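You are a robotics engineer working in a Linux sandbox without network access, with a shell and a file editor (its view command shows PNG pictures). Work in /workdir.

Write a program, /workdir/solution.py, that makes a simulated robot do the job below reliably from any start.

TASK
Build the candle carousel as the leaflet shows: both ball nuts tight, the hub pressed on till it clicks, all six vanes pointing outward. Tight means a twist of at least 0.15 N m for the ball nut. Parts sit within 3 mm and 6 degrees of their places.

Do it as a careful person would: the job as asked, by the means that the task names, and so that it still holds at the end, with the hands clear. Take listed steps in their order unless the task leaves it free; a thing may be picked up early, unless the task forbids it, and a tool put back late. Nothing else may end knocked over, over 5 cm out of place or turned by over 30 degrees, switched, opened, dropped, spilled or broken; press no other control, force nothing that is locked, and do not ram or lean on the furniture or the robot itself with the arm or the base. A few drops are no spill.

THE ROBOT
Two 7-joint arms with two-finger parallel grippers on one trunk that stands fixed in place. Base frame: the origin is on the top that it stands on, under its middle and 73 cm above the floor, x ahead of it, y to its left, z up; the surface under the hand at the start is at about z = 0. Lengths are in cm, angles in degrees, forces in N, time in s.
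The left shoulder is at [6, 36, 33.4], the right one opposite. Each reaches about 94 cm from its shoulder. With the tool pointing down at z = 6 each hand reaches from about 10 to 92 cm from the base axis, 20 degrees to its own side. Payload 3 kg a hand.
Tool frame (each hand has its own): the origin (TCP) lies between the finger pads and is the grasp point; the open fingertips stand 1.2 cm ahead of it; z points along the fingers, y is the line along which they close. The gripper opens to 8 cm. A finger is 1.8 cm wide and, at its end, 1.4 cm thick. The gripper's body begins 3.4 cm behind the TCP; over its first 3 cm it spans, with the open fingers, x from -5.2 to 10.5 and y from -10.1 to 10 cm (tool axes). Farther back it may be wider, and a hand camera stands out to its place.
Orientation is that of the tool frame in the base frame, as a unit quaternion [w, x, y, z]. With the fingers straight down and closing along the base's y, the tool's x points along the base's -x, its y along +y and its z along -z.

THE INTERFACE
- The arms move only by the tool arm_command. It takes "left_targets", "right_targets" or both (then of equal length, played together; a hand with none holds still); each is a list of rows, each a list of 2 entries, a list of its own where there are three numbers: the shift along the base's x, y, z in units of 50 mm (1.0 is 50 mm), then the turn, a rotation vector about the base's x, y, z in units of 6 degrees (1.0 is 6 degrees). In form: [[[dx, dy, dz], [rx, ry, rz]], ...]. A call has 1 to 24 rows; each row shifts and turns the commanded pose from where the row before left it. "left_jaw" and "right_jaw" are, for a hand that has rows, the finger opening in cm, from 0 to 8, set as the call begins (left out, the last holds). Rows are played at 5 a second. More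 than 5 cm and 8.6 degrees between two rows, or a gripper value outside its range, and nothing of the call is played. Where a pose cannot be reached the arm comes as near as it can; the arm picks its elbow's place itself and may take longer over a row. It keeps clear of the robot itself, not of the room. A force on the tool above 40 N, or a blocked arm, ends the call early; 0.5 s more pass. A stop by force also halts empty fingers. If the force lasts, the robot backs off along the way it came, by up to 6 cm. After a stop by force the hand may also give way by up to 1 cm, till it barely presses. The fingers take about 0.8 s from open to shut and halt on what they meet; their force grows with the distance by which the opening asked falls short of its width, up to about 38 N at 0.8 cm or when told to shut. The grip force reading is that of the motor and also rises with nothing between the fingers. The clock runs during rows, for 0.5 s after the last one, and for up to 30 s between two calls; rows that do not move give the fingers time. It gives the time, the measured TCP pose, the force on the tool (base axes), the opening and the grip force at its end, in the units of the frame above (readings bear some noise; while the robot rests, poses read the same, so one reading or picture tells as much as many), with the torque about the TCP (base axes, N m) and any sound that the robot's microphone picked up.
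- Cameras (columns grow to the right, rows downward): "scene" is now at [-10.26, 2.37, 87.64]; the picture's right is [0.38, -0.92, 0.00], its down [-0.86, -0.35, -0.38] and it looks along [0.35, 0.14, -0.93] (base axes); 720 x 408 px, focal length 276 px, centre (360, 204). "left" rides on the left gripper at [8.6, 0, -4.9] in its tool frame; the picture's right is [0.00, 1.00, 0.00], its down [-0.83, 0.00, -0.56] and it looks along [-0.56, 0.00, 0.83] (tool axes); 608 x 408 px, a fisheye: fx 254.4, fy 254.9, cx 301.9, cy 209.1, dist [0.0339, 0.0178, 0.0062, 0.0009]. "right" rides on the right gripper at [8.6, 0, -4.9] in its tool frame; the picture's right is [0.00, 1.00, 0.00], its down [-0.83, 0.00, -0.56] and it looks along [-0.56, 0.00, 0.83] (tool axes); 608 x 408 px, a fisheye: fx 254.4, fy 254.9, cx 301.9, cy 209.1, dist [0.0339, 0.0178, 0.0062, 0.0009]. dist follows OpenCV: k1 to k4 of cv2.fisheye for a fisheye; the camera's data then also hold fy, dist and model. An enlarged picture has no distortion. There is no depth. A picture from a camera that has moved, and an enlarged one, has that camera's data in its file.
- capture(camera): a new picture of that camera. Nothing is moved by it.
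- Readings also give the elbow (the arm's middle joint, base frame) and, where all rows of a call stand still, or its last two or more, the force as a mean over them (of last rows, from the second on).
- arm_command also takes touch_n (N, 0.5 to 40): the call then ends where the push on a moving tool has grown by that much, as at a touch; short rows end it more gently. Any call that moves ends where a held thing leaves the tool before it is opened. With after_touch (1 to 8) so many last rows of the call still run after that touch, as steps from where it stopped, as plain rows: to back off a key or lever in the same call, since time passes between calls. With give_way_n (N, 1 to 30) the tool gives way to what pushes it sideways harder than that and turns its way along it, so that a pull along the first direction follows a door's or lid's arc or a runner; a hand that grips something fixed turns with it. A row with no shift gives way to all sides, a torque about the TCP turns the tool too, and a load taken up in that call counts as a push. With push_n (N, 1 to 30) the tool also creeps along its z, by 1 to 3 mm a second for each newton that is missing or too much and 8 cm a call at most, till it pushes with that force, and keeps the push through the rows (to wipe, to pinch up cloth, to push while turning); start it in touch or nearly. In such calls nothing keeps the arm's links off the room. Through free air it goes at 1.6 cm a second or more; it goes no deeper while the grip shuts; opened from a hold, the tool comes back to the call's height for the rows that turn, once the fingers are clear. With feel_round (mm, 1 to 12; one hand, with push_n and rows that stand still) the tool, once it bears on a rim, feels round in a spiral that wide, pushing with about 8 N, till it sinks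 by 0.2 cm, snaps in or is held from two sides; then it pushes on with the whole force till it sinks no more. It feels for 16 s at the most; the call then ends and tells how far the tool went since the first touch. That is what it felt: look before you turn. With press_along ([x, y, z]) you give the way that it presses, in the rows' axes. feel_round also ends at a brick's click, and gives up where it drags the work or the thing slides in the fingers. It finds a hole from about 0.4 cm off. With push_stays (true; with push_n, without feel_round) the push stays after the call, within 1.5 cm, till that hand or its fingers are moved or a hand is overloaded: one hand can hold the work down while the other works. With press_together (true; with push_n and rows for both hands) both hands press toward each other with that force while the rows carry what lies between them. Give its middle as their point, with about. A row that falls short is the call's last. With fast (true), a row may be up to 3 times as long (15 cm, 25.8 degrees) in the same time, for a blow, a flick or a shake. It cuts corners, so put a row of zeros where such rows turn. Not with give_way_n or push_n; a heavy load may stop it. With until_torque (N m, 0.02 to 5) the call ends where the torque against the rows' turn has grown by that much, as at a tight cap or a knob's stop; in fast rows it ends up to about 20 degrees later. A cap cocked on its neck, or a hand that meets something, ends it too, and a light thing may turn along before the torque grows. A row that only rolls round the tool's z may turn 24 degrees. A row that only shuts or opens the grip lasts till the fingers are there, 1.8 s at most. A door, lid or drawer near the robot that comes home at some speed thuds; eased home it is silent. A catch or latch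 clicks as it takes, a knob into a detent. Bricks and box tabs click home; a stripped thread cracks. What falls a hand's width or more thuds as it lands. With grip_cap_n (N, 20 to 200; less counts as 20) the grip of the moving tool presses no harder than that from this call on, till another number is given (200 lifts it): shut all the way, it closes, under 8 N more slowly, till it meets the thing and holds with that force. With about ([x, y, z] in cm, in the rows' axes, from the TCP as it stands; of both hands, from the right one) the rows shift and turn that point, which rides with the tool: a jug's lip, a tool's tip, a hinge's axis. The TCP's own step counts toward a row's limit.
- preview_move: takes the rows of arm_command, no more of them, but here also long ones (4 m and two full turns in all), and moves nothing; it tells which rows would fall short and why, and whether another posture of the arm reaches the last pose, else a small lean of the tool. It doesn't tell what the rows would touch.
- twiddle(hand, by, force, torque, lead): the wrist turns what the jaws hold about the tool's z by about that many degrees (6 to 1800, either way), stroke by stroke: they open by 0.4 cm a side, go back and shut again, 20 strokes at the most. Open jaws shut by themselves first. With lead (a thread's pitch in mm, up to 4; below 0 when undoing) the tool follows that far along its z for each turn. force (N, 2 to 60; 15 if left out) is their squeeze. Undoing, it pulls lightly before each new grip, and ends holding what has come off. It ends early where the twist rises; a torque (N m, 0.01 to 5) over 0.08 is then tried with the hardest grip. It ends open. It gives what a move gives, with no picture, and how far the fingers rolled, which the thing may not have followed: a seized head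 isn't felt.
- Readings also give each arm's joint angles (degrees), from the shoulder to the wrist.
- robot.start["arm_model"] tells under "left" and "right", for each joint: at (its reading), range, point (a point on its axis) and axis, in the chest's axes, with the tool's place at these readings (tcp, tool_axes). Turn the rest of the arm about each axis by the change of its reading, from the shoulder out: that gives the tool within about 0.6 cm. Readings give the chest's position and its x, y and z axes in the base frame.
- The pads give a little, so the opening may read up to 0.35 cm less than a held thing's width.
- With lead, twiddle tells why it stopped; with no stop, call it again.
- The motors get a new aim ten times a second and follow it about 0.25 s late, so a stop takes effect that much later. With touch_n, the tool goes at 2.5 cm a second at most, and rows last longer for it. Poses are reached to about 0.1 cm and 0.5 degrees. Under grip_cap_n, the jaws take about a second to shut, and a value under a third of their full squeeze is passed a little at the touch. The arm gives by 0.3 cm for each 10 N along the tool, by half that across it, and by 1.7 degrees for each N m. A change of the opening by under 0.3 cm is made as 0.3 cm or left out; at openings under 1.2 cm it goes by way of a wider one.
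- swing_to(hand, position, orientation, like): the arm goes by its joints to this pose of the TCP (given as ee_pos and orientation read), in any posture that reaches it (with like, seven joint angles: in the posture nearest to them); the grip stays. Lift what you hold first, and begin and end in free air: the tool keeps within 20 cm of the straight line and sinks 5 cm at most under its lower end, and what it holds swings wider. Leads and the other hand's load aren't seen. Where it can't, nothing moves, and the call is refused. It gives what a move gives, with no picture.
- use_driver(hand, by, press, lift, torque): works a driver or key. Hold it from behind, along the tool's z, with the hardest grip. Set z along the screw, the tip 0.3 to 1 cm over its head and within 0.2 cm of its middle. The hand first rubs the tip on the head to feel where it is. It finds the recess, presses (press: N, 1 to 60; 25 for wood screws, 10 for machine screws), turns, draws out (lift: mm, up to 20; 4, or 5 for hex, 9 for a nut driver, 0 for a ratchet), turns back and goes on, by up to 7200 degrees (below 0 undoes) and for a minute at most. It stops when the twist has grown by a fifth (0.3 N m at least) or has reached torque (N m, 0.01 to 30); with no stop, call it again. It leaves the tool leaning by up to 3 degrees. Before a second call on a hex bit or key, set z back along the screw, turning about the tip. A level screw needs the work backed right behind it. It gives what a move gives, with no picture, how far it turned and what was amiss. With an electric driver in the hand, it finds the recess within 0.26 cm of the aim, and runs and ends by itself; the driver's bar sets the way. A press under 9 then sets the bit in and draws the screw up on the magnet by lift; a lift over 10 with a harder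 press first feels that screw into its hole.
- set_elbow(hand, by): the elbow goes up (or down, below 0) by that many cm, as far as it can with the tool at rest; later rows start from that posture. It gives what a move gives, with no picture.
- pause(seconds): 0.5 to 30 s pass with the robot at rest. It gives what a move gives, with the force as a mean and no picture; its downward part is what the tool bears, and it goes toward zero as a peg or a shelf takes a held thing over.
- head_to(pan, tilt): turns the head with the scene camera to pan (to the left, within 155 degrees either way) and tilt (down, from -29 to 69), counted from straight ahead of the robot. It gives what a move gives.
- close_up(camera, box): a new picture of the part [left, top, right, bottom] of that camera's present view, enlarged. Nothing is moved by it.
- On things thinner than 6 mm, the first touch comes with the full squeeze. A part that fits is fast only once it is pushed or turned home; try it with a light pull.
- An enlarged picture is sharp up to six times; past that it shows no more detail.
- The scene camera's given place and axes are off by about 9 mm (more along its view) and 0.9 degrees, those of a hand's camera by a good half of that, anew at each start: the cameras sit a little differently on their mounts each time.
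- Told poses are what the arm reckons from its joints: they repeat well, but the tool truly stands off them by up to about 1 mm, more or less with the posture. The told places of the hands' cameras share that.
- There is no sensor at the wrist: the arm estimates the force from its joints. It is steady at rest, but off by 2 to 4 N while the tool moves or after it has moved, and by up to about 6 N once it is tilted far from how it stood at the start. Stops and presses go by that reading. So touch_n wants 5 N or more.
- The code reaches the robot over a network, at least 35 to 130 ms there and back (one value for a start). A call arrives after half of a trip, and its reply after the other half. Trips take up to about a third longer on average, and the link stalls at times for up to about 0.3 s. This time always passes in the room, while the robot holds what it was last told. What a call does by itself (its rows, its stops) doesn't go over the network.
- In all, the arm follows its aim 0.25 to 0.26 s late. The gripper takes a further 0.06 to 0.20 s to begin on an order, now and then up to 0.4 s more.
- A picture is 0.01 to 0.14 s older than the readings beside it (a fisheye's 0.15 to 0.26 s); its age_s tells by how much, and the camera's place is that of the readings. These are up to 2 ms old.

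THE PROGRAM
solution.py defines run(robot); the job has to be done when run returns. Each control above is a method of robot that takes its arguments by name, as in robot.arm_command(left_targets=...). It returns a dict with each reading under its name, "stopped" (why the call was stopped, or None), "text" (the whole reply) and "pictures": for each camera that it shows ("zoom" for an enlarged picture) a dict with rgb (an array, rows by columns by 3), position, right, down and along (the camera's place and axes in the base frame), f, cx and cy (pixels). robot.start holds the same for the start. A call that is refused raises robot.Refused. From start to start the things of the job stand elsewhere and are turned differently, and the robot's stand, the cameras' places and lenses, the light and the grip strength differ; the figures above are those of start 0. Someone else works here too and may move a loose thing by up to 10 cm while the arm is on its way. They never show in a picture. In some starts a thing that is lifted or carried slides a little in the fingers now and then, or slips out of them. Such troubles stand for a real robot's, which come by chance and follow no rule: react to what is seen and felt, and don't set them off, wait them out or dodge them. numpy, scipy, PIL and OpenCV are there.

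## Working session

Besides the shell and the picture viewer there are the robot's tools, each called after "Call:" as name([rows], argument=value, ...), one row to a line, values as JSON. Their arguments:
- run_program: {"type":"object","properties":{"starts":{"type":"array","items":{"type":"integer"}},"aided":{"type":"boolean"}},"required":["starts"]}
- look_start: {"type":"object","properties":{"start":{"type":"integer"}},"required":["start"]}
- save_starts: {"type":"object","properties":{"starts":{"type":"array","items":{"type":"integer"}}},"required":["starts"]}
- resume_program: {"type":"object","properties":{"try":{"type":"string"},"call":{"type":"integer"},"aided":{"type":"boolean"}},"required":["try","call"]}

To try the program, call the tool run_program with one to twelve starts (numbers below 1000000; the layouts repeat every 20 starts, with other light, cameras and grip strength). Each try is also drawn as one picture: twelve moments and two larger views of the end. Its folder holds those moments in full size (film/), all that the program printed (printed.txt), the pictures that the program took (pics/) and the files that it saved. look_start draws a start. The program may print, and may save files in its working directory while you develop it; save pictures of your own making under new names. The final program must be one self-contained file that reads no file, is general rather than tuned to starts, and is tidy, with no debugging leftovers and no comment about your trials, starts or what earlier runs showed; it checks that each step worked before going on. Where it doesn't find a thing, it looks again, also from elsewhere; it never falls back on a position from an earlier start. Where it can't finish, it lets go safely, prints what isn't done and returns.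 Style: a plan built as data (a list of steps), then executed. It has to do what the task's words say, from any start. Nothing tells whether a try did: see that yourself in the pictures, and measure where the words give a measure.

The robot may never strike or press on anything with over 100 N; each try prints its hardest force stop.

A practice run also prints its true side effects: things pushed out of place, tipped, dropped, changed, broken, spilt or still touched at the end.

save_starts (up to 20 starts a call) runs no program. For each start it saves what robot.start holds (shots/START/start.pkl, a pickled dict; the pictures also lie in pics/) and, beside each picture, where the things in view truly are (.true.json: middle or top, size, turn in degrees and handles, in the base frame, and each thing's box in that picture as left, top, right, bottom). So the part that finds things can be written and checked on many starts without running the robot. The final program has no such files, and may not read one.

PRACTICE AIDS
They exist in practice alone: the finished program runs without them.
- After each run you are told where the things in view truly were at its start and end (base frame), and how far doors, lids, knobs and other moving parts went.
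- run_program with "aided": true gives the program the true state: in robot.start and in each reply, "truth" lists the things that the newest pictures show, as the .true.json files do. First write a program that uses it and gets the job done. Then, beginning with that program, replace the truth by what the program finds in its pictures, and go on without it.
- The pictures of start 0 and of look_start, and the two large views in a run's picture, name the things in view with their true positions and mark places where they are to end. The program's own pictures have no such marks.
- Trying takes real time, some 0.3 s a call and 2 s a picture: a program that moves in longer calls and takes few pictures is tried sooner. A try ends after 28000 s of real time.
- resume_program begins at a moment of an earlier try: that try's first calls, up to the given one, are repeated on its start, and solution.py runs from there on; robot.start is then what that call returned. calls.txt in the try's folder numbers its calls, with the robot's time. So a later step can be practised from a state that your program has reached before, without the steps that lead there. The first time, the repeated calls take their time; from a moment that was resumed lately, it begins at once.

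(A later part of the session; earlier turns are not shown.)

```bash
cd /workdir && cat src/20_vision.py src/25_find.py src/27_cal.py
```

```text
# ---------------------------------------------------------------------------- pictures

def camera_axes(picture):
    return Rotation.from_matrix(np.column_stack([picture["right"], picture["down"], picture["along"]])).as_matrix()


class View:
    """A picture with its camera. The camera's pose is the told one, put right by its mounting error."""

    def __init__(self, picture, told, mounting, blinds=()):
        self.told, self.camera = told, told @ mounting
        self.focal = np.array([picture["f"], picture.get("fy", picture["f"])])
        self.dist = picture.get("dist")
        self.centre = np.array([picture["cx"], picture["cy"]]) - 0.5
        self.rgb = picture["rgb"]
        self.size = np.array(self.rgb.shape[1::-1])
        self.blinds = blinds
        self.cache = {}

    @property
    def eye(self):
        return self.camera[:3, 3]

    def project(self, points):
        local = (points - self.eye) @ self.camera[:3, :3]
        if self.dist is None:
            return local[..., :2] / np.maximum(local[..., 2:], 1e-3) * self.focal + self.centre
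        off_axis = norm(local[..., :2]) + 1e-9
        angle = np.arctan2(off_axis, local[..., 2])
        bent = angle * np.polyval([*self.dist[::-1], 1], angle ** 2)
        return local[..., :2] * (bent / off_axis)[..., None] * self.focal + self.centre

    def shows(self, points, border=3):
        """Which points lie in the picture and are not behind the hand."""
        pixels = self.project(points)
        seen = ((pixels > border) & (pixels < self.size - 1 - border)).all(-1)
        if self.dist is not None:
            seen &= norm(pixels - self.centre) < 0.46 * self.size[0]
        for middle, half in self.blinds:
            start = place(inverse(middle), self.eye)
            way = place(inverse(middle), points) - start + 1e-9
            near, far = (-half - 0.1 - start) / way, (half + 0.1 - start) / way
            enter, leave = np.minimum(near, far).max(-1), np.maximum(near, far).min(-1)
            seen &= ~((enter < leave) & (enter < 1) & (leave > 0))
        return seen

    def pixels_per_cm(self, point):
        toward = unit(point - self.eye)
        sideways = unit(np.cross(toward, self.camera[:3, 1]))
        return norm(self.project(point + 0.1 * sideways) - self.project(point)) * 10

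    def sample(self, image, pixels):
        flat = pixels.reshape(-1, 2).astype(np.float32)
        padded = np.zeros((-(-len(flat) // 1000) * 1000, 2), np.float32)
        padded[:len(flat)] = flat
        values = cv2.remap(image, padded.reshape(-1, 1000, 2), None, cv2.INTER_LINEAR,
                           borderMode=cv2.BORDER_REPLICATE)
        return values.reshape(-1, *image.shape[2:])[:len(flat)].reshape(*pixels.shape[:-1], *image.shape[2:])

    def tones(self, blur):
        """Brightness and two colour differences, weighted so that colour edges stand out from shadows."""
        if blur not in self.cache:
            mix = np.array([[0.33, 0.34, 0.33], [1.2, -1.2, 0], [0.6, 0.6, -1.2]], np.float32)
            self.cache[blur] = cv2.GaussianBlur(self.rgb.astype(np.float32) @ mix.T, (0, 0), blur)
        return self.cache[blur]


def outline(view, shape, frame, others=()):
    """The edges of a shape that show in the view, as points and directions in the shape's frame."""
    rows = shape.edges
    toward = place(inverse(frame), view.eye) - rows[:, :3]
    one, other = (np.sum(rows[:, k:k + 3] * toward, 1) > 0 for k in (6, 9))
    chosen = (one != other) | (one & (rows[:, 12] > 0))
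    points, tangents, toward = rows[chosen, :3], rows[chosen, 3:6], toward[chosen]
    world = place(frame, points)
    steps = np.minimum(np.r_[0.2:3:0.2, 3:28:0.5], norm(toward)[:, None])
    rays = points[:, None] + unit(toward)[:, None] * steps[..., None]
    hidden = shape.holds(rays).any(1) | (world[:, 2] < -0.5) | ~view.shows(world)
    for thing in others:
        hidden |= thing.kind.shape.holds(place(inverse(thing.frame) @ frame, rays)).any(1)
    return points[~hidden], tangents[~hidden]


def edge_normals(view, points, tangents):
    pixels = view.project(points)
    along = unit(view.project(points + 0.01 * tangents) - pixels)
    return pixels, along, along[..., ::-1] * (1, -1)


def contrast(step, level):
    """How clearly a step between two tones is an edge, from 0 to 1."""
    strength = norm(step) / (1.5 + 0.03 * level)
    return strength ** 2 / (strength ** 2 + 1.5)


def nearest_edges(view, points, tangents, reach):
    """Where the picture has an edge across each point, within reach pixels; its normal and weight."""
    pixels, along, normals = edge_normals(view, points, tangents)
    steps = np.arange(-reach - 1, reach + 1.01, 0.5)
    strip = pixels[:, None] + steps[:, None] * normals[:, None]
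    tones = np.mean([view.sample(view.tones(0.8), strip + k * along[:, None]) for k in (-1.5, 0, 1.5)], 0)
    change, steps = tones[:, 2:] - tones[:, :-2], steps[1:-1]
    slope = norm(change)
    peaks = (slope[:, 1:-1] >= slope[:, 2:]) & (slope[:, 1:-1] >= slope[:, :-2])
    merit = peaks * slope[:, 1:-1] * np.exp(-(steps[1:-1] / reach) ** 2)
    rows, best = np.arange(len(points)), merit.argmax(1) + 1
    before, at, after = (slope[rows, best + k] for k in (-1, 0, 1))
    offset = steps[best] + np.clip(0.25 * (before - after) / np.minimum(before - 2 * at + after, -1e-6), -0.5, 0.5)
    weights = contrast(change[rows, best], tones[rows, best + 1, 0]) * (merit.max(1) > 0)
    return pixels + offset[:, None] * normals, normals, weights


def edge_score(view, points, tangents, blur):
    """How well the picture's edges follow each of many sets of points, from 0 to 1."""
    pixels, along, normals = edge_normals(view, points, tangents)
    tones = view.tones(blur)
    a, b, c, d = (view.sample(tones, pixels + blur * way) for way in (normals, -normals, along, -along))
    across, lengthwise = norm(a - b) ** 2, norm(c - d) ** 2
    return (contrast((a - b) / 2, a[..., 0]) * np.maximum(across - lengthwise, 0) / (across + lengthwise + 1e-6)).mean(-1)


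@dataclass
class Freedom:
    """How a pose may differ from the one expected: shifts and turns about a pivot, with their likely sizes."""
    pivot: np.ndarray
    spread: np.ndarray
    search: np.ndarray

    def apply(self, change, frame):
        return self.pivot @ pose(change[:3], turn(change[3:])) @ inverse(self.pivot) @ frame


def resting(frame, search, swing=0.0, lift=0.1, lean=0.2):
    """The freedom of a thing that stands about there. The lean may be given about its x and y apart."""
    return Freedom(upright(frame[:3, 3], yaw_of(frame)), np.r_[search, search, lift, lean * np.ones(2), swing],
                   np.array([search, search, lift * (lift > 0.3), 0, 0, swing]))


@dataclass
class Sighting:
    frame: np.ndarray
    match: float


def coarse_search(view, shape, frame, freedom, others):
    """The change of pose, out of a grid within the freedom's search range, that best meets the edges."""
    points, tangents = outline(view, shape, frame, others)
    if len(points) < 12:
        return np.zeros(6)
    every = -(-len(points) // 140)
    local = inverse(freedom.pivot) @ frame
    points, tangents = place(local, points[::every]), tangents[::every] @ local[:3, :3].T
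    scale = view.pixels_per_cm(place(freedom.pivot, points.mean(0)))
    lever = np.r_[1, 1, 1, [np.radians(norm(np.cross(axis, points)).mean()) for axis in (X, Y, Z)]]
    spans = freedom.search * lever * scale
    step = 1.5
    while np.prod(2 * np.ceil(spans / step) + 1) > 2500:
        step *= 1.15
    centres = [np.zeros(6)]
    while True:
        ticks = [np.arange(-n, n + 1) * step / scale / arm for n, arm in zip(np.ceil(spans / step), lever)]
        changes = np.vstack([centre + np.array(list(itertools.product(*ticks))) for centre in centres])
        axes = freedom.pivot[:3, :3] @ turn(changes[:, 3:])
        moved = points @ axes.transpose(0, 2, 1) + place(freedom.pivot, changes[:, :3])[:, None]
        scores = edge_score(view, moved, tangents @ axes.transpose(0, 2, 1), round(max(1.0, 0.6 * step) * 2) / 2)
        scores -= 0.02 * np.sum((changes / np.maximum(freedom.search, 1e-6)) ** 2, 1)
        if step <= 1.5:
            return changes[scores.argmax()]
        centres = changes[np.argsort(-scores)[:6]]
        spans, step = np.minimum(spans, step / 2), step / 2


def fit(views, shape, frame, freedom, others=()):
    """The pose near the expected one in which the shape's edges meet those of the pictures."""
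    values = np.r_[coarse_search(views[0], shape, frame, freedom, others), 0.0]
    match = 0.0
    for reach in (5, 4, 3, 2.5, 2):
        now, found = freedom.apply(values[:6], frame), []
        for view in views:
            points, tangents = outline(view, shape, now, others)
            if len(points) >= 12:
                found.append((view, points, *nearest_edges(view, place(now, points), tangents @ now[:3, :3].T, reach)))
        if not found:
            return Sighting(frame, 0.0)
        middle = found[0][1].mean(0)

        def misses(trial):
            """The last value lets the thing look a little larger or smaller than it is known to be."""
            moved = freedom.apply(trial[:6], frame)
            return np.concatenate([
                np.sum((view.project(place(moved, points + (points - middle) * trial[6] / 100)) - pixels) * normals, 1)
                for view, points, pixels, normals, _ in found])

        weights = np.concatenate([item[-1] for item in found])
        values = settle(misses, values, weights, np.r_[freedom.spread, SIZE_DOUBT], reach / 4)
        match = np.mean(weights * (abs(misses(values)) < 1.2))
    return Sighting(freedom.apply(values[:6], frame), match)


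SIZE_DOUBT = 0.3


def plainest(sightings):
    """The first of the sightings that is about as good as the best."""
    sightings = list(sightings)
    return next(one for one in sightings if one.match > max(other.match for other in sightings) - 0.06)


def settle(misses, values, weights, spread, tolerance):
    """Robust least squares for values that are expected near zero; those with no spread stay zero."""
    values, free = values.copy(), np.flatnonzero(spread)
    miss = misses(values)
    slopes = np.column_stack([(misses(values + 1e-3 * np.eye(len(values))[k]) - miss) / 1e-3 for k in free])
    step = np.zeros(len(free))
    for _ in range(6):
        trust = weights / (1 + ((miss + slopes @ step) / tolerance) ** 2) * 25 / len(miss) / 0.4 ** 2
        stiffness = slopes.T @ (slopes * trust[:, None]) + np.diag(spread[free] ** -2.0)
        step = -np.linalg.solve(stiffness, slopes.T @ (trust * miss) + values[free] / spread[free] ** 2)
    values[free] += step
    return values



# ---------------------------------------------------------------------------- finding things

GRAIN = 0.25
TABLE = np.stack(np.meshgrid(np.arange(0, 80, GRAIN), np.arange(-58, 64, GRAIN), [0.0], indexing="ij"), -1)[:, :, 0]

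# Each colour, relative to the table's grey: its hue, the hue's tolerance, its least and its most strength.
COLOURS = {"brown": (47, 9, 0.36, 2), "pale": (66, 14, 0.2, 0.4), "tan": (59, 7, 0.42, 2), "red": (0, 25, 0.22, 9),
           "green": (130, 35, 0.25, 9), "paper": (50, 40, 0.05, 9)}


def rise(value, low, high):
    return np.clip((value - low) / (high - low), 0, 1)


def tints(view):
    """Log brightness, and the logs of red over green and green over blue."""
    logs = np.log(cv2.GaussianBlur(view.rgb.astype(np.float32), (0, 0), 0.7) + 8)
    return logs @ np.array([[1 / 3, 1 / 3, 1 / 3], [1, -1, 0], [0, 1, -1]], np.float32).T


def table_grey(view):
    spots = TABLE[50:200:4, 70:400:4].reshape(-1, 3)
    pixels = view.project(spots[view.shows(spots)])
    return np.median(view.sample(tints(view), pixels)[view.sample(view.rgb, pixels).max(1) < 235], 0)[1:]


def likeness(view, colour):
    """How much each pixel is of that colour, from 0 to 1. White counts by how it outshines its surroundings."""
    tint = tints(view)
    a, b = np.moveaxis(tint[..., 1:] - view.grey, -1, 0).astype(np.float32)
    strength = np.hypot(a, b)
    if colour == "white":
        surroundings = cv2.medianBlur((tint[..., 0] * 40).astype(np.uint8), 101) / np.float32(40)
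        return rise(tint[..., 0] - surroundings, 0.05, 0.3) * rise(strength, 0.26, 0.16)
    hue, tolerance, least, most = COLOURS[colour]
    off_hue = abs(wrap(np.degrees(np.arctan2(b, a)) - hue))
    return (rise(strength, 0.6 * least, 1.1 * least) * rise(strength, 1.2 * most, 0.95 * most)
            * rise(off_hue, 1.6 * tolerance, 0.8 * tolerance))


def usable(view, screens):
    """The pixels of a wide view that show the table's things: not the rim, a screen or a glaring patch."""
    mask = np.zeros(view.rgb.shape[:2], np.uint8)
    cv2.circle(mask, tuple(int(v) for v in view.centre), int(0.46 * view.size[0]), 1, -1)
    for middle, half in [*view.blinds, *screens]:
        ticks = [np.linspace(-size, size, 2 + int(size / 2)) for size in half + 0.2]
        grid = view.project(place(middle, np.stack(np.meshgrid(*ticks, indexing="ij"), -1))).astype(np.int32)
        for i, j, k in np.ndindex(*np.subtract(grid.shape[:3], 1)):
            corners = grid[i:i + 2, j:j + 2, k:k + 2].reshape(-1, 2)
            if abs(corners - view.centre).max() < view.size[0]:
                cv2.fillConvexPoly(mask, cv2.convexHull(corners), 0)
    mask[[0, -1]] = 0
    return mask * rise(cv2.medianBlur(view.rgb[..., 1].copy(), 101).astype(np.float32), 250, 190)


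class Survey:
    """Wide views of the table, laid flat over each other."""

    def __init__(self, views, screens):
        self.views, self.maps = views, {}
        self.masks = [usable(view, screens) for view in views]
        for view in views:
            view.grey = table_grey(view)

    def weight(self, view, mask, spots):
        toward = view.eye - spots
        return view.sample(mask, view.project(spots)) * (toward[..., 2] / norm(toward) ** 2 * 40) ** 2

    def best_views(self, point, count=3):
        weights = [self.weight(view, mask, point[None])[0] for view, mask in zip(self.views, self.masks)]
        return [self.views[k] for k in np.argsort(weights)[::-1][:count] if weights[k] > 0.2 * max(weights)]

    def flat(self, colour, height):
        """How much the table's grid, raised to that height, shows that colour."""
        if colour not in self.maps:
            self.maps[colour] = [likeness(view, colour) for view in self.views]
        spots, total, weight = TABLE + Z * height, 0, 0.01
        for view, mask, image in zip(self.views, self.masks, self.maps[colour]):
            share = self.weight(view, mask, spots)
            total, weight = total + share * view.sample(image, view.project(spots)), weight + share
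        return (total / weight).astype(np.float32)

    def candidates(self, kind, stance, count):
        """Poses at which the table shows a patch like the part in that stance, the likeliest first."""
        flat = np.mean([self.flat(kind.colour, height) for height in stance.faces], 0)
        scores = [cv2.filter2D(flat, -1, footprint(kind.shape, upright((0, 0, 0), yaw) @ stance.frame),
                               borderType=cv2.BORDER_CONSTANT) for yaw in stance.yaws]
        best, which = np.max(scores, 0), np.argmax(scores, 0)
        peaks = np.argwhere((best == cv2.dilate(best, np.ones((11, 11)))) & (best > 0.12))
        peaks = sorted(map(tuple, peaks), key=lambda peak: -best[peak])[:count]
        return [(best[peak], upright(TABLE[peak], stance.yaws[which[peak]]) @ stance.frame) for peak in peaks]

    def find(self, kind, count, known):
        """Up to so many things of a kind, apart from the known ones."""
        rated = []
        for stance in kind.stances:
            for score, frame in self.candidates(kind, stance, count + 5):
                views = self.best_views(place(frame, kind.shape.cloud.mean(0)))
                if views and not any(overlap(Thing(kind, frame), thing) for thing in known):
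                    swing = 5 if len(stance.yaws) > 1 else kind.repeat / 2
                    sighting = fit(views, kind.shape, frame, resting(frame, 0.6, swing, stance.lift, stance.lean), known)
                    rated.append((score * sighting.match, Thing(kind, sighting.frame)))
        found = []
        for merit, thing in sorted(rated, key=lambda item: -item[0]):
            if merit > 0.15 and len(found) < count and not any(overlap(thing, other) for other in found):
                found.append(thing)
        return found

    def stands(self, apart_from):
        """Points on the tops of the low wooden racks and holders."""
        patches = cv2.morphologyEx((self.flat("tan", STAND_HEIGHT) > 0.55).astype(np.uint8), cv2.MORPH_OPEN, np.ones((3, 3)))
        points = TABLE[::2, ::2][patches[::2, ::2] > 0] + Z * STAND_HEIGHT
        for thing in apart_from:
            points = points[cKDTree(thing.cloud()[:, :2]).query(points[:, :2])[0] > 0.6]
        return points


STAND_HEIGHT = 1.4


def footprint(shape, frame):
    """A filter for the table's grid: the mean within a shape seen from above, less that in a ring round it."""
    reach = int(norm(place(frame, shape.cloud)[:, :2]).max() / GRAIN) + 6
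    inside = np.zeros((2 * reach + 1, 2 * reach + 1), np.uint8)
    for solid in shape.solids:
        cells = place(frame @ solid.frame, solid.surface(1.0))[:, 1::-1] / GRAIN + reach
        cv2.fillConvexPoly(inside, cv2.convexHull(np.round(cells).astype(np.int32)), 1)
    depth, distance = (cv2.distanceTransform(mask, cv2.DIST_L2, 3) for mask in (inside, 1 - inside))
    within, ring = (depth > 1.2) & (depth < 10), (distance > 0.5) & (distance < 3.5)
    return (within / within.sum() - ring / ring.sum()).astype(np.float32)


def overlap(one, other):
    """Whether the middle of one thing lies in the other, as seen from above."""
    def covers(a, b):
        return norm(a.cloud()[:, :2] - b.cloud()[:, :2].mean(0)).min() < 0.8
    return covers(one, other) or covers(other, one)


def mounting_error(views, foot):
    """How a hand camera sits off its told place, and the foot's pose, from views of the foot all round."""
    for search, lift, lean in ((2.0, 1.0, 0.6), (0.3, 0.3, 0.3)):
        seen = []
        for view in views:
            sighting = fit([view], FOOT.shape, foot, resting(foot, search, 2 * search, lift, lean))
            if sighting.match > 0.3:
                points = outline(view, FOOT.shape, sighting.frame)[0]
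                seen.append((view, points, view.project(place(sighting.frame, points))))
        if len(seen) < 3:
            raise Failed("the foot did not show clearly enough to check the camera")
        freedom = resting(foot, 2.0, 5.0, 0.15, 0.1)

        def misses(values):
            frame = freedom.apply(values[6:], foot)
            for view in views:
                view.camera = view.told @ pose(values[:3], turn(values[3:6]))
            return np.concatenate([(view.project(place(frame, points)) - pixels).ravel() for view, points, pixels in seen])

        values = np.zeros(12)
        for tolerance in (50, 10, 3):
            values = settle(misses, values, 1.0, np.r_[0.5, 0.5, 1, 0.6, 0.6, 0.6, freedom.spread], tolerance)
        misses(values)
        foot = freedom.apply(values[6:], foot)
    return pose(values[:3], turn(values[3:6])), foot
```

```bash
cd /workdir && cat src/30_kin.py src/40_arm.py
```

```text
# ---------------------------------------------------------------------------- kinematics

class Chain:
    """The joints of one arm. All methods work on many postures at once."""

    def __init__(self, model, chest):
        self.at = np.array(model["at"], float)
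        self.low, self.high = np.array(model["range"], float).T
        self.points = place(chest, model["point"])
        self.axes = unit(np.array(model["axis"]) @ chest[:3, :3].T)
        self.tool = chest @ pose(model["tcp"], Rotation.from_matrix(np.array(model["tool_axes"]).T).as_matrix())
        self.shoulder = self.points[0]

    def forward(self, joints):
        """The tool's poses, and a point on each joint's axis with that axis."""
        joints = np.atleast_2d(joints)
        axes, origin = np.tile(np.eye(3), (len(joints), 1, 1)), np.zeros((len(joints), 3))
        points, directions = [], []
        for point, axis, angle in zip(self.points, self.axes, (joints - self.at).T):
            points.append(axes @ point + origin)
            directions.append(axes @ axis)
            axes = axes @ turn(angle[:, None] * axis)
            origin = points[-1] - axes @ point
        tools = np.tile(np.eye(4), (len(joints), 1, 1))
        tools[:, :3, :3] = axes @ self.tool[:3, :3]
        tools[:, :3, 3] = axes @ self.tool[:3, 3] + origin
        return tools, np.stack(points, 1), np.stack(directions, 1)

    def solve(self, tools, seeds, rounds=40):
        """Postures near the seeds that reach the poses, kept off the joints' ends; and which do reach."""
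        joints = np.array(np.broadcast_to(seeds, (len(tools), 7)), float)
        for done in range(rounds + 1):
            now, points, axes = self.forward(joints)
            miss = np.concatenate([
                (tools[:, :3, 3] - now[:, :3, 3]) / 30,
                np.radians(turn_vector(tools[:, :3, :3] @ now[:, :3, :3].transpose(0, 2, 1)))], 1)
            if done == rounds:
                return joints, norm(miss) < 0.004
            rates = np.concatenate([np.cross(axes, now[:, None, :3, 3] - points) / 30, axes], 2)
            back = rates @ np.linalg.inv(rates.transpose(0, 2, 1) @ rates + 1e-4 * np.eye(6))
            ease = 0.3 * (np.clip(joints, self.low + JOINT_EASE, self.high - JOINT_EASE) - joints)
            ease = ease * (done < rounds - 4)
            ease -= np.einsum("nij,nkj,nk->ni", back, rates, ease)
            step = np.degrees(np.einsum("nij,nj->ni", back, miss)) + ease
            step *= np.minimum(1, 20 / (abs(step).max(1, keepdims=True) + 1e-9))
            joints = np.clip(joints + step, self.low + 1, self.high - 1)

    def room(self, joints):
        """How far the postures are from the joints' ends, as a share of the ease wanted."""
        return (np.minimum(joints - self.low, self.high - joints) / JOINT_EASE).min(-1)


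JOINT_EASE = np.array([15, 15, 15, 10, 15, 12, 15], float)


# ---------------------------------------------------------------------------- room to move

CORNERS = np.array(list(itertools.product((-1, 1), repeat=3)))
FINGER_ALLOWANCE, LIMB_ALLOWANCE = 0.6, 1.2


class Space:
    """What one arm has to keep clear of: points on things, a floor, bounds, and the rest of the robot."""

    def __init__(self, points, floor, bounds, limbs, base):
        self.points = np.asarray(points, np.float32).reshape(-1, 3)
        self.floor, self.bounds, self.limbs, self.base = floor, bounds, limbs, base

    def box_gaps(self, tools, boxes, points, level=None):
        """For each tool pose, the least distance from boxes riding on the tool to the points or the floor.
        Where a level is given for each pose, what lies under it does not count."""
        gaps = np.full(len(tools), 3.0)
        for middle, half in boxes:
            frames = tools @ middle
            if level is None:
                gaps = np.minimum(gaps, frames[:, 2, 3] - abs(frames[:, 2, :3]) @ half - self.floor)
            reach = abs(frames[:, :3, :3]) @ half + 3
            low, high = (frames[:, :3, 3] - reach).min(0), (frames[:, :3, 3] + reach).max(0)
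            near = points[((points > low) & (points < high)).all(1)]
            if len(near):
                local = (near - frames[:, None, :3, 3].astype(np.float32)) @ frames[:, :3, :3].astype(np.float32)
                out = abs(local) - half.astype(np.float32)
                distance = np.sqrt((np.maximum(out, 0) ** 2).sum(-1)) + np.minimum(out.max(-1), 0)
                if level is not None:
                    distance[near[:, 2] < level[:, None]] = 3
                gaps = np.minimum(gaps, distance.min(1))
        return gaps

    def hand_gaps(self, tools, opening, load=(), at_work=False):
        """The hand's room at each tool pose. Fingers are meant to come closer than its body, and at work
        their tips go down to just over whatever they work on."""
        fingers, body = hand_shape(opening)
        tips = place(fingers[0].frame, fingers[0].corners)
        gaps = []
        for some in np.array_split(tools, -(-len(tools) // 24)):
            level = some[:, 2, 3] + (some[:, 2, :3] @ tips.T).min(1) - 0.05 if at_work else None
            gaps.append(np.minimum.reduce([
                self.box_gaps(some, boxes_of(fingers), self.points, level) + FINGER_ALLOWANCE,
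                self.box_gaps(some, boxes_of(body) + list(load), self.points),
                self.box_gaps(some, boxes_of(body[:3]), self.base) + FINGER_ALLOWANCE]))
        corners = np.vstack([place(middle, CORNERS * half) for middle, half in boxes_of(body)])
        corners = corners @ tools[:, :3, :3].transpose(0, 2, 1) + tools[:, None, :3, 3]
        return np.minimum(np.concatenate(gaps), self.ball_gaps(corners, 0, False))

    def ball_gaps(self, centres, radii, with_things=True):
        gaps = np.minimum(centres - self.bounds[0], self.bounds[1] - centres)[..., :2].min(-1)
        gaps = np.minimum(gaps, (norm(centres[..., None, :] - self.limbs[0]) - self.limbs[1]).min(-1))
        if with_things:
            gaps = np.minimum(gaps, centres[..., 2] - self.floor)
            if len(self.points):
                gaps = np.minimum(gaps, cKDTree(self.points).query(centres, distance_upper_bound=12)[0])
        return (gaps - radii).min(-1)


def limb_balls(chain, joints):
    """Balls that enclose an arm from the shoulder to the wrist, in each posture: (centres, radii)."""
    tools, points, axes = chain.forward(joints)
    elbow, wrist = points[:, 3], points[:, 4]
    knuckle = tools[:, :3, 3] - 20.7 * tools[:, :3, 2]
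    balls = [(points[:, 0] + (points[:, 2] - points[:, 0]) * share, 8) for share in (0.3, 0.55, 0.8)]
    balls += [(elbow + axes[:, 3] * side, 7.5) for side in (-5, 5)]
    balls += [(elbow + (wrist - elbow) * share, 8.5) for share in (0.25, 0.45, 0.65, 0.8)]
    balls += [(wrist + axes[:, 5] * side, 5.8) for side in (-8, 0, 8)]
    balls += [(knuckle + tools[:, :3, 2] * side, 5) for side in (-4, 2)]
    return np.stack([centre for centre, _ in balls], 1), np.array([radius for _, radius in balls], float)


def swings(start, goal):
    """The postures at which a long move by the joints is broken into short ones."""
    count = max(1, int(np.ceil((abs(goal - start) / (70, 50, 70, 50, 70, 60, 120)).max())))
    return [start + (goal - start) * (k + 1) / count for k in range(count)]


def column(xy, radius, height):
    return place(pose((*xy, 0)), Turned([(radius, 0), (radius, height)]).surface(1.2))


# ---------------------------------------------------------------------------- the arms

class Arm:
    def __init__(self, cell, side):
        start = cell.robot.start
        self.cell, self.robot, self.side = cell, cell.robot, side
        self.chain = Chain(start["arm_model"][side], pose(start["chest position"], np.array(start["chest axes"]).T))
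        self.outward = np.sign(self.chain.shoulder[1])
        self.lens = start["pictures"][side]
        self.mount = inverse(self.tool) @ pose(self.lens["position"], camera_axes(self.lens))
        self.mounting = np.eye(4)
        self.held, self.grip = None, None

    # readings

    @property
    def tool(self):
        w, x, y, z = self.cell.reading[self.side + "_orientation"]
        return pose(self.cell.reading[self.side + "_ee_pos"], Rotation.from_quat([x, y, z, w]).as_matrix())

    @property
    def joints(self):
        return np.array(self.cell.reading[self.side + "_joint angles"], float)

    @property
    def gap(self):
        return self.cell.reading[self.side + "_finger_gap"]

    @property
    def force(self):
        return np.array(self.cell.reading[self.side + "_wrist_force"], float)

    # pictures

    def view_of(self, picture):
        """The camera's place is reckoned from the tool's, so that the two agree in every posture."""
        axes = camera_axes(picture)
        told = pose(self.tool[:3, 3] - axes @ inverse(self.mount)[:3, 3], axes)
        fingers, body = hand_shape(self.gap)
        return View(picture, told, self.mounting, boxes_of(fingers + body[:1], self.tool))

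    def look(self, points=None):
        """A picture, enlarged to the given points where they lie close enough together."""
        if points is not None:
            wide = View(self.lens, self.tool @ self.mount, self.mounting)
            pixels = wide.project(points)
            middle = (pixels.min(0) + pixels.max(0)) / 2
            half = np.maximum(np.ptp(pixels, axis=0) / 2 + 8, (100, 80))
            low, high = np.maximum(middle - half, (75, 0)), np.minimum(middle + half, wide.size - (75, 0))
            if (high - low).min() > 40 and (high - low).max() < 380:
                box = [int(v) for v in (*low, *high)]
                return self.view_of(self.robot.close_up(camera=self.side, box=box)["pictures"]["zoom"])
        return self.view_of(self.robot.capture(camera=self.side)["pictures"][self.side])

    def aimed(self, point, yaw, tilt, distance):
        """The tool's pose from which the camera looks straight at the point."""
        camera = pose(axes=tool_axes(yaw, tilt)) @ self.mount
        return pose(point - camera[:3, 2] * distance - camera[:3, 3], tool_axes(yaw, tilt))

    # straight moves

    def rows_to(self, goal, step=3.0, swivel=6.0):
        shift = goal[:3, 3] - self.tool[:3, 3]
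        swing = turn_vector(goal[:3, :3] @ self.tool[:3, :3].T)
        count = max(1, int(np.ceil(max(norm(shift) / step, norm(swing) / swivel))))
        return [[(shift / count / 5).tolist(), (swing / count / 6).tolist()]] * count

    def play(self, rows, jaw=None, **options):
        """Plays rows; tells why the arm was stopped, if it was."""
        if jaw is not None:
            options[self.side + "_jaw"] = float(np.clip(jaw, 0, 8))
        for first in range(0, len(rows), 24):
            reply = self.cell.call("arm_command", **{self.side + "_targets": rows[first:first + 24]}, **options)
            if reply["stopped"]:
                return reply["stopped"]
        return None

    def move(self, goal, step=3.0, rest=0, **options):
        return self.play(self.rows_to(goal, step) + [STILL] * rest, **options)

    def move_exactly(self, goal, within=0.05):
        """Moves a short way through free air and works off what the joints' friction leaves over."""
        for share in (1.0, 0.7, 0.6):
            miss = goal[:3, 3] - self.tool[:3, 3]
            if norm(miss * (1, 1, 0.5)) < within and norm(turn_vector(goal[:3, :3] @ self.tool[:3, :3].T)) < 0.3:
                return
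            if self.move(between(self.tool, goal, share), 1.0, rest=2):
                raise Failed("the hand met something")
        if norm(goal[:3, 3] - self.tool[:3, 3]) > 0.3:
            raise Failed("the arm fell short")

    def can_reach(self, *goals):
        rows, now = [], self.tool
        for goal in goals:
            rows.append([((goal[:3, 3] - now[:3, 3]) / 5).tolist(), (turn_vector(goal[:3, :3] @ now[:3, :3].T) / 6).tolist()])
            now = goal
        return "fall short" not in self.robot.preview_move(**{self.side + "_targets": rows})["text"]

    def rise_to(self, height):
        """Goes straight up, as far toward that height as the arm's posture lets it."""
        for share in (1.0, 0.6, 0.3):
            goal = shifted(self.tool, Z * (height - self.tool[2, 3]) * share)
            if goal[2, 3] > self.tool[2, 3] + 1 and self.can_reach(goal):
                self.move(goal, 2.0)
                return

    def set_jaw(self, opening):
        self.play([STILL] * 2, jaw=opening)

    # moves by the joints

    def load(self):
        return boxes_of(self.held.kind.shape.solids, self.grip) if self.held else []

    def gaps(self, space, joints, opening=None, load=None):
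        tools = self.chain.forward(joints)[0]
        hand = space.hand_gaps(tools, self.gap if opening is None else opening, self.load() if load is None else load)
        return np.minimum(hand, space.ball_gaps(*limb_balls(self.chain, joints)) + LIMB_ALLOWANCE)

    def postures(self, tools):
        """For each pose, first guesses with the wrist turned several ways, solved: (index, joints)."""
        way = tools[:, :3, 3] - 15 * tools[:, :3, 2] - self.chain.shoulder
        swing = np.degrees(np.arctan2(way[:, 1], way[:, 0])) * self.chain.axes[0, 2]
        yaw = np.degrees(np.arctan2(-tools[:, 0, 1], tools[:, 1, 1])) * self.chain.axes[0, 2]
        seeds, index = [], []
        for k in range(len(tools)):
            near = norm(way[k, :2]) < 36
            for wrist in (0, -70, 70, -125, 125) if near else (0, -30, 30):
                bend = (5, 160, 0) if near and tools[k, 2, 3] < 18 else (0, 130, 45)
                seeds.append([swing[k], bend[0], 0, bend[1], wrist, bend[2], wrap(swing[k] - yaw[k] + wrist + 45) - 45])
                index.append(k)
        joints, reached = self.chain.solve(tools[index], np.array(seeds))
        return np.array(index)[reached], joints[reached]

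    def route(self, space, start, goal, *hand):
        """Postures that lead from one posture to another along clear straight lines between the joints."""
        ends = np.array([start, goal])
        end_tools, end_gaps = self.chain.forward(ends)[0], self.gaps(space, ends, *hand)

        def is_clear(a, b):
            stops = swings(a, b)
            return all(swing_is_clear(*pair) for pair in zip([a] + stops, stops))

        def swing_is_clear(a, b):
            sweep = abs(b - a) @ (0.9, 0.9, 0.6, 0.8, 0.45, 0.45, 0.2)
            path = a + np.linspace(0, 1, int(sweep / 3) + 3)[:, None] * (b - a)
            tools = self.chain.forward(path)[0]
            tips = tools[:, :3, 3]
            chord = tips[0] + np.linspace(0, 1, len(tips))[:, None] * (tips[-1] - tips[0])
            if norm(tips - chord).max() > 14 or tips[:, 2].min() < tips[[0, -1], 2].min() - 3.5:
                return False
            from_ends = norm(tips[:, None] - end_tools[:, :3, 3]) + 0.1 * angle_between(tools[:, None, :3, 0], end_tools[:, :3, 0])
            wanted = np.minimum(TRAVEL_ROOM, (np.minimum(end_gaps, TRAVEL_ROOM) - 0.4 + 0.15 * from_ends).min(1))
            return all((self.gaps(space, path[k::3], *hand) >= wanted[k::3]).all() for k in (1, 0, 2))

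        if is_clear(start, goal):
            return [goal]
        random = np.random.default_rng(0)
        nodes, verdicts = list(ends), {(0, 1): False}
        for attempt in range(6):
            tools, seeds = [], []
            for k in range(40 if attempt else 10):
                share = (0, 1, random.uniform())[k % (3 if attempt else 2)]
                tool = between(end_tools[0], end_tools[1], share)
                away = unit((tool[:3, 3] - self.chain.shoulder) * (X + Y))
                rise = random.uniform(2, max(10, 42 - tool[2, 3])) if attempt else 6.5 * (k // 2 + 1)
                sideways = (away * random.uniform(0, 1) + random.normal(0, 0.4, 3) * (X + Y)) * 5 * attempt
                tools.append(shifted(tool, Z * rise + sideways))
                seeds.append(start + share * (goal - start) + random.normal(0, 6 * attempt, 7))
            joints = self.chain.solve(np.array(tools), np.array(seeds), 12)[0]
            joints = np.clip(joints, self.chain.low + 6, self.chain.high - 6)
            nodes += list(joints[self.gaps(space, joints, *hand) > np.clip(end_gaps.min(), 1, TRAVEL_ROOM)])
            costs = abs(np.array(nodes)[:, None] - np.array(nodes)).max(-1) + 25
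            for _ in range(80):
                setbacks = np.zeros(len(nodes))
                for (a, b), clear in verdicts.items():
                    costs[a, b] = costs[b, a] = costs[a, b] if clear else 0
                    setbacks[[a, b]] += 0 if clear else 8
                setbacks[:2] = 0
                previous = dijkstra(costs + (costs > 0) * setbacks, indices=0, return_predecessors=True)[1]
                if previous[1] < 0:
                    break
                way = [1]
                while way[0] != 0:
                    way.insert(0, previous[way[0]])
                for a, b in zip(way, way[1:]):
                    if (a, b) not in verdicts:
                        verdicts[a, b] = is_clear(nodes[a], nodes[b])
                    if not verdicts[a, b]:
                        break
                else:
                    return [nodes[k] for k in way[1:]]
        raise Failed("there is no clear way for the arm")

    def travel(self, goal, tool=None):
        """Goes to a posture by the joints, in short swings, and comes to rest there."""
        stops = [self.joints]
        for via in self.route(self.cell.space(self), self.joints, goal):
            stops += swings(stops[-1], via)
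        for joints in stops[1:]:
            target = tool if tool is not None and joints is stops[-1] else self.chain.forward(joints)[0][0]
            x, y, z, w = Rotation.from_matrix(target[:3, :3]).as_quat().tolist()
            reply = self.cell.call("swing_to", hand=self.side, position=target[:3, 3].tolist(),
                                   orientation=[w, x, y, z], like=joints.tolist())
            if reply["stopped"]:
                raise Failed("the arm met something on its way")
        self.cell.call("pause", seconds=0.5)

    def go(self, *tools):
        """Travels to the first of these poses that the arm reaches with room to spare."""
        space = self.cell.space(self)
        for tool in tools:
            joints = self.postures(tool[None])[1]
            if len(joints):
                merit = np.minimum(self.chain.room(joints), 1) - abs(joints - self.joints).max(1) / 300
                merit -= abs(joints[:, 4]) / 200 + 10 * (self.gaps(space, joints) < TRAVEL_ROOM)
                if merit.max() > -5:
                    return self.travel(joints[merit.argmax()], tool)
        raise Failed("the arm finds no free place there")

    def park(self):
        place_ = self.chain.shoulder * (X + Y) + (33, 3 * self.outward, 54)
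        if norm(self.tool[:3, 3] - place_) > 3:
            self.go(pose(place_, tool_axes(0)))


STILL = [[0.0, 0.0, 0.0], [0.0, 0.0, 0.0]]
TRAVEL_ROOM = 2.2
```

```bash
cd /workdir && cat src/50_cell.py src/60_work.py
```

```text
# ---------------------------------------------------------------------------- the work place

UNSEEN_HEIGHT = 28.0
KIT = (FOOT, TURNTABLE, TREE, HUB, BEAM, VANE, PILLAR, TEALIGHT, NUT)


class Cell:
    """The robot with what it knows of the table."""

    def __init__(self, robot):
        self.robot, self.reading = robot, robot.start
        self.things, self.stands, self.floor = [], np.zeros((0, 3)), UNSEEN_HEIGHT
        self.bounds = np.array([(-35.0, -62.0, 0.0), (80.0, 62.0, 0.0)])
        self.left, self.right = self.arms = Arm(self, "left"), Arm(self, "right")

    def call(self, name, **arguments):
        try:
            self.reading = getattr(self.robot, name)(**arguments)
        except self.robot.Refused as refusal:
            raise Failed(f"{name} was refused: {refusal}") from refusal
        return self.reading

    def other(self, arm):
        return self.left if arm is self.right else self.right

    def all(self, kind):
        return [thing for thing in self.things if thing.kind is kind]

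    def loose(self, kind):
        return [thing for thing in self.all(kind) if thing.carrier is None]

    def relocate(self, thing, frame):
        """Notes a thing's new pose; what it carries goes along."""
        for rider in self.things:
            if rider.carrier is thing:
                self.relocate(rider, frame @ inverse(thing.frame) @ rider.frame)
        thing.frame = frame

    def space(self, arm, without=(), parked=False):
        other = self.other(arm)
        things = [t for t in self.things if t not in without and t is not arm.held]
        points = [t.cloud() for t in things] + [column((0, 0), 6.5, 14), column(other.chain.shoulder[:2], 10, 40)]
        centres, radii = limb_balls(other.chain, other.joints)
        hand = place(other.tool, [(0, 0, -3), (0, -6, -7), (0, 6, -7), (6, 0, -7)])
        mast = spaced((-4, 0, 10), (-10, 0, 95), 6)
        limbs = [(mast, np.full(len(mast), 6.0))]
        if not parked:
            limbs += [(centres[0], radii + 2), (hand, np.full(len(hand), 8.0))]
        limbs = np.vstack([c for c, _ in limbs]), np.concatenate([r for _, r in limbs])
        return Space(np.vstack(points + [self.stands]), self.floor, self.bounds, limbs,
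                     column(arm.chain.shoulder[:2], 9.0, 40).astype(np.float32))

    # measuring

    def near(self, thing):
        return [other for other in self.things if other is not thing and other.kind is not LEAFLET
                and norm(other.position[:2] - thing.position[:2]) < 22]

    def locate(self, thing, views, search):
        """Measures a thing that is about where it was last seen. The turntable and the hub may have spun,
        and the turntable rocks on its pin."""
        stance = thing.kind.stances[0]
        freedom = resting(thing.frame, search, 3 * search * (thing.kind.repeat > 0), max(stance.lift, 0.15), stance.lean)
        if thing.carrier and thing.kind in (TURNTABLE, HUB):
            swing, rock = 25 * (search > 0.5), 4 * (search > 0.5 and thing.kind is TURNTABLE)
            freedom = Freedom(thing.frame, np.array([0.15, 0.15, 0.1, 0.5 + rock, 0.5 + rock, 2 + swing]),
                              np.array([0.3 * (not rock), 0.3 * (not rock), 0, rock, rock, swing]))
        starts = [thing.rolled_to(roll) for roll in stance.rolls if thing.carrier is None and search > 0.5]
        sighting = plainest(fit(views, thing.kind.shape, start, freedom, self.near(thing)) for start in starts or [thing.frame])
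        if sighting.match < 0.3:
            raise Failed(f"the {thing.kind.name} is not where it was")
        self.relocate(thing, sighting.frame)

    def locate_built(self, thing, view):
        """Measures the foot, then in turn what rides on it, up to the given thing."""
        if thing.carrier:
            self.locate_built(thing.carrier, view)
        self.locate(thing, [view], 1.0)

    # looking about

    def survey_of(self, views):
        screens = [(pose(arm.chain.shoulder * (X + Y) + Z * 20), np.array([9.0, 9, 20])) for arm in self.arms]
        screens += [(pose(Z * 10), np.array([5.0, 5, 10]))]
        screens += [(thing.frame @ LEAFLET_FACE[0], LEAFLET_FACE[1]) for thing in self.all(LEAFLET)]
        return Survey(views, screens)

    def overview(self, arm, x, y, yaw=0.0):
        """A wide picture from high over a place."""
        self.other(arm).park()
        arm.go(*[arm.aimed(np.array([x + ahead, y, 0]), yaw, tilt, distance)
                 for ahead in (0, 6, 12) for distance in (44, 50) for tilt in (-25, -10)])
        return arm.look()

    def calibrate(self, arm, foot):
        """Looks at the foot from several sides to learn how the hand's camera sits. Gives the wide views."""
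        close, wide = [], []
        rim = np.vstack([around(11.5, 3) * 11.5, around(9, 3) * 9 + Z * 15])
        for yaw, tilt in ((-90, 5), (-80, -28), (0, -15), (70, -25), (35, 5), (-40, 0)):
            if len(close) < 4:
                try:
                    arm.go(*[arm.aimed(foot.position + Z * 2, yaw * arm.outward, tilt, d) for d in range(36, 54, 4)])
                except Failed:
                    continue
                close.append(arm.look(place(foot.frame, rim)))
                if yaw:
                    wide.append(arm.look())
        arm.mounting, foot.frame = mounting_error(close, foot.frame)
        return wide

    def take_stock(self):
        """Finds the foot, checks both hand cameras on it, then finds the leaflet and all the parts."""
        for arm in self.arms:
            arm.move(shifted(arm.tool, Z * max(0.0, 36 - arm.tool[2, 3])))
        views = []
        for arm, sides in ((self.right, (-20, 0, 20)), (self.left, (36,))):
            own = []
            for y in sides:
                own.append(self.overview(arm, 36, y))
                self.things = self.things or self.survey_of(own[-1:]).find(FOOT, 1, [])
                if self.things:
                    break
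            else:
                raise Failed("the foot was not found")
            own += self.calibrate(arm, self.things[0])
            for view in own:
                view.camera = view.told @ arm.mounting
            views += own
        self.things += self.survey_of(views).find(LEAFLET, 1, self.things)
        survey = self.survey_of(views)
        for kind in KIT[1:]:
            self.things += survey.find(kind, kind.count, self.things)
        self.stands = survey.stands([t for t in self.things if t.kind.colour == "brown"])
        self.floor = 0.0
        if self.missing():
            self.recount(self.right, self.things[0].position)

    def missing(self):
        return [kind for kind in KIT if len(self.all(kind)) < kind.count]

    def recount(self, arm, near):
        """Looks over the table again, about a place and then farther off, till every part is accounted for."""
        arm.rise_to(22)
        x, y = max(near[0], 20), near[1]
        spots = [(x, y, 0), (x, y, -60 * arm.outward), (24, -22, 40), (44, -22, 0), (34, 8, 0), (34, 38, -40)]
        views = []
        for k, (x, y, yaw) in enumerate(spots):
            arm = arm if k < 2 else self.left if y > 0 else self.right
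            try:
                views.append(self.overview(arm, x, y, yaw))
            except Failed:
                continue
            if len(views) > 1:
                survey = self.survey_of(views)
                for thing in [t for t in self.things if t.kind in KIT and t not in (self.left.held, self.right.held)]:
                    self.confirm(thing, survey, near)
                for kind in self.missing():
                    self.things += survey.find(kind, kind.count - len(self.all(kind)), self.things)
                if not self.missing():
                    return

    def confirm(self, thing, survey, near):
        """Forgets a loose thing that no longer shows where it was."""
        views = survey.best_views(thing.cloud().mean(0))
        if views and thing.carrier is None and thing.kind is not FOOT and norm(thing.position - near) < 25:
            others = [other for other in self.things if other is not thing]
            sighting = fit(views, thing.kind.shape, thing.frame, resting(thing.frame, 0.4), others)
            if sighting.match < 0.4:
                self.things.remove(thing)


# ---------------------------------------------------------------------------- choosing how to do a step

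@dataclass(eq=False)
class Grasp:
    """Ways to hold a part: the pads close on the upright line through a point of its own frame,
    and the fingertips reach down to that point."""
    point: tuple
    width: float
    tilt: float = 0.0
    yaws: tuple = tuple(range(0, 360, 15))
    cost: float = 0.0
    play: float = 1.4

    @property
    def opening(self):
        return self.width + self.play

    def tool(self, yaw):
        axes = tool_axes(yaw, self.tilt)
        height = abs(axes[2]) @ (0.9, 0, 1.2)
        return pose(self.point + Z * height - 0.3 * axes[:, 2] * (X + Y), axes)


@dataclass(eq=False)
class Step:
    """Puts one part in one of its free seats, which are poses in the carrier's frame. The part goes down
    by `entry` from where it first meets its seat; `finish` names what takes it home from there."""
    text: str
    kind: Kind
    carrier: Kind
    seats: list
    entry: float
    grasps: list
    finish: str = "rest"
    over_spindle: bool = False

    @property
    def approach(self):
        return SPINDLE_LEVEL - self.seats[0][2, 3] if self.over_spindle else self.entry


@dataclass(eq=False)
class Station:
    """A pose of the hand at work, with the pose above it that it comes from and the posture there."""
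    tool: np.ndarray
    above: np.ndarray
    joints: np.ndarray
    cost: float


@dataclass(eq=False)
class Way:
    arm: "Arm"
    thing: Thing
    grasp: Grasp
    yaw: float
    seat: np.ndarray
    pick: Station
    put: Station
    cost: float

    @property
    def hold(self):
        return self.grasp.tool(self.yaw)

    @property
    def rise(self):
        return clearing(self.thing.kind, self.grasp)


LEAST_ROOM = 0.6


def clearing(kind, grasp):
    """How far the hand has to rise to be well clear of the part."""
    return max(3.5, kind.top - grasp.point[2] + 1.5)


def stations(arm, space, tools, rise, opening):
    """For each pose the best way to come straight down to it from that much higher, or None."""
    keys = [tuple(np.round(tool[:3], 2).ravel() + 0.0) for tool in tools]
    tools = np.array(list(dict(zip(keys, tools)).values()))
    gaps = np.full(len(tools), 3.0)
    for lift in np.linspace(0, rise, int(rise / 2) + 2):
        clear = np.flatnonzero(gaps > LEAST_ROOM)
        if len(clear):
            gaps[clear] = np.minimum(gaps[clear], space.hand_gaps(raised(tools[clear], lift), opening, at_work=True))
    best, clear = {}, np.flatnonzero(gaps > LEAST_ROOM)
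    index, low = arm.postures(tools[clear]) if len(clear) else ([], [])
    if len(index):
        index = clear[index]
        above = raised(tools[index], rise)
        high, reached = arm.chain.solve(above, low, 20)
        limbs = np.minimum(*[space.ball_gaps(*limb_balls(arm.chain, joints)) for joints in (low, high)])
        room = np.minimum(arm.chain.room(low), arm.chain.room(high))
        costs = (np.maximum(2 - gaps[index], 0) ** 2 + 3 * np.maximum(1 - room, 0) ** 2 + abs(low[:, 4]) / 120
                 + 0.3 * np.maximum(3 - limbs, 0))
        for k in np.argsort(-costs):
            if reached[k] and limbs[k] > 1 and room[k] > 0.2 and abs(high[k] - low[k]).max() < 25 + 3 * rise:
                best[index[k]] = Station(tools[index[k]], above[k], high[k], costs[k])
    order = {key: k for k, key in enumerate(dict.fromkeys(keys))}
    return [best.get(order[key]) for key in keys]


def seat_turns(kind):
    """The turns about its own axis that leave a part looking the same."""
    return [upright((0, 0, 0), yaw) for yaw in np.arange(0, 360, kind.repeat or 15)]


class Planner:
    def __init__(self, cell):
        self.cell, self.arm, self.shunned = cell, cell.left, []

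    def free_seats(self, step):
        carrier = self.cell.all(step.carrier)[0]
        taken = [thing for thing in self.cell.all(step.kind) if thing.carrier]
        return [seat for seat in step.seats
                if all(norm(thing.position - (carrier.frame @ seat)[:3, 3]) > 0.9 for thing in taken)]

    def ways(self, step, arm, grasp):
        carrier, picks = self.cell.all(step.carrier)[0], []
        seats = [seat @ spin for seat in self.free_seats(step) for spin in seat_turns(step.kind)]
        holds = [grasp.tool(yaw) for yaw in grasp.yaws]
        for thing in self.cell.loose(step.kind):
            found = stations(arm, self.cell.space(arm, [thing], parked=True), [thing.footing() @ hold for hold in holds],
                             clearing(step.kind, grasp), grasp.opening)
            picks += [(thing, yaw, hold, pick) for yaw, hold, pick in zip(grasp.yaws, holds, found) if pick]
        pairs = [(*pick, seat) for pick in picks for seat in seats]
        if not pairs:
            return []
        puts = stations(arm, self.cell.space(arm, parked=True), [carrier.frame @ pair[4] @ pair[2] for pair in pairs],
                        step.approach + 2, grasp.width + RELEASE_PLAY)
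        return [Way(arm, thing, grasp, yaw, seat, pick, put,
                    self.first_cost(arm, grasp) + pick.cost + put.cost + abs(pick.joints - put.joints).max() / 300)
                for (thing, yaw, _, pick, seat), put in zip(pairs, puts) if put]

    def first_cost(self, arm, grasp):
        return grasp.cost + 0.4 * (arm is not self.arm)

    def merit(self, way):
        """A way's cost, with a surcharge for each like it that has failed."""
        alike = [arm is way.arm and abs(joints - station.joints).max() < 20
                 for arm, joints in self.shunned for station in (way.pick, way.put)]
        return way.cost + 2 * sum(alike)

    def passable(self, way):
        arm, load = way.arm, boxes_of(way.thing.kind.shape.solids, inverse(way.hold))
        legs = [(self.cell.space(arm, parked=True), arm.joints, way.pick.joints, way.grasp.opening, []),
                (self.cell.space(arm, [way.thing], parked=True), way.pick.joints, way.put.joints, way.grasp.width, load)]
        for leg in legs:
            try:
                arm.route(*leg)
            except Failed:
                self.shunned.append((arm, leg[2]))
                return False
        return True

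    def spare_place(self, way):
        """A free spot on the table at which the hand can lay its part down: (the part's pose, the station)."""
        arm, cloud = way.arm, way.thing.kind.shape.cloud
        space = self.cell.space(arm)
        taken = cKDTree(space.points[:, :2])
        spots = [upright((x, y, 0), yaw) for x in range(16, 48, 3) for y in range(-30, 46, 3) for yaw in range(0, 360, 30)]
        spots = [spot for spot in spots if taken.query(place(spot, cloud[::5])[:, :2])[0].min() > 3.5]
        spots.sort(key=lambda spot: norm((spot @ way.hold - arm.tool)[:3] * (8, 8, 8, 1)).sum())
        found = stations(arm, space, [spot @ way.hold for spot in spots[:150]], way.rise, way.grasp.opening)
        if not any(found):
            raise Failed(f"there is no room to lay the {way.thing.kind.name} down")
        return min(((spot, station) for spot, station in zip(spots, found) if station), key=lambda pair: pair[1].cost)

    def choose(self, step):
        """The roomiest way to take a loose part to a free seat."""
        untried = sorted(itertools.product(self.cell.arms, step.grasps), key=lambda pair: self.first_cost(*pair))
        ways = []
        for _ in range(8):
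            while untried and (not ways or min(map(self.merit, ways)) > self.first_cost(*untried[0]) + 0.5):
                ways += self.ways(step, *untried.pop(0))
            if ways:
                way = min(ways, key=self.merit)
                if self.passable(way):
                    self.arm = way.arm
                    return way
        raise Failed(f"no hand can take a {step.kind.name} to its place")


RELEASE_PLAY = 0.8
```

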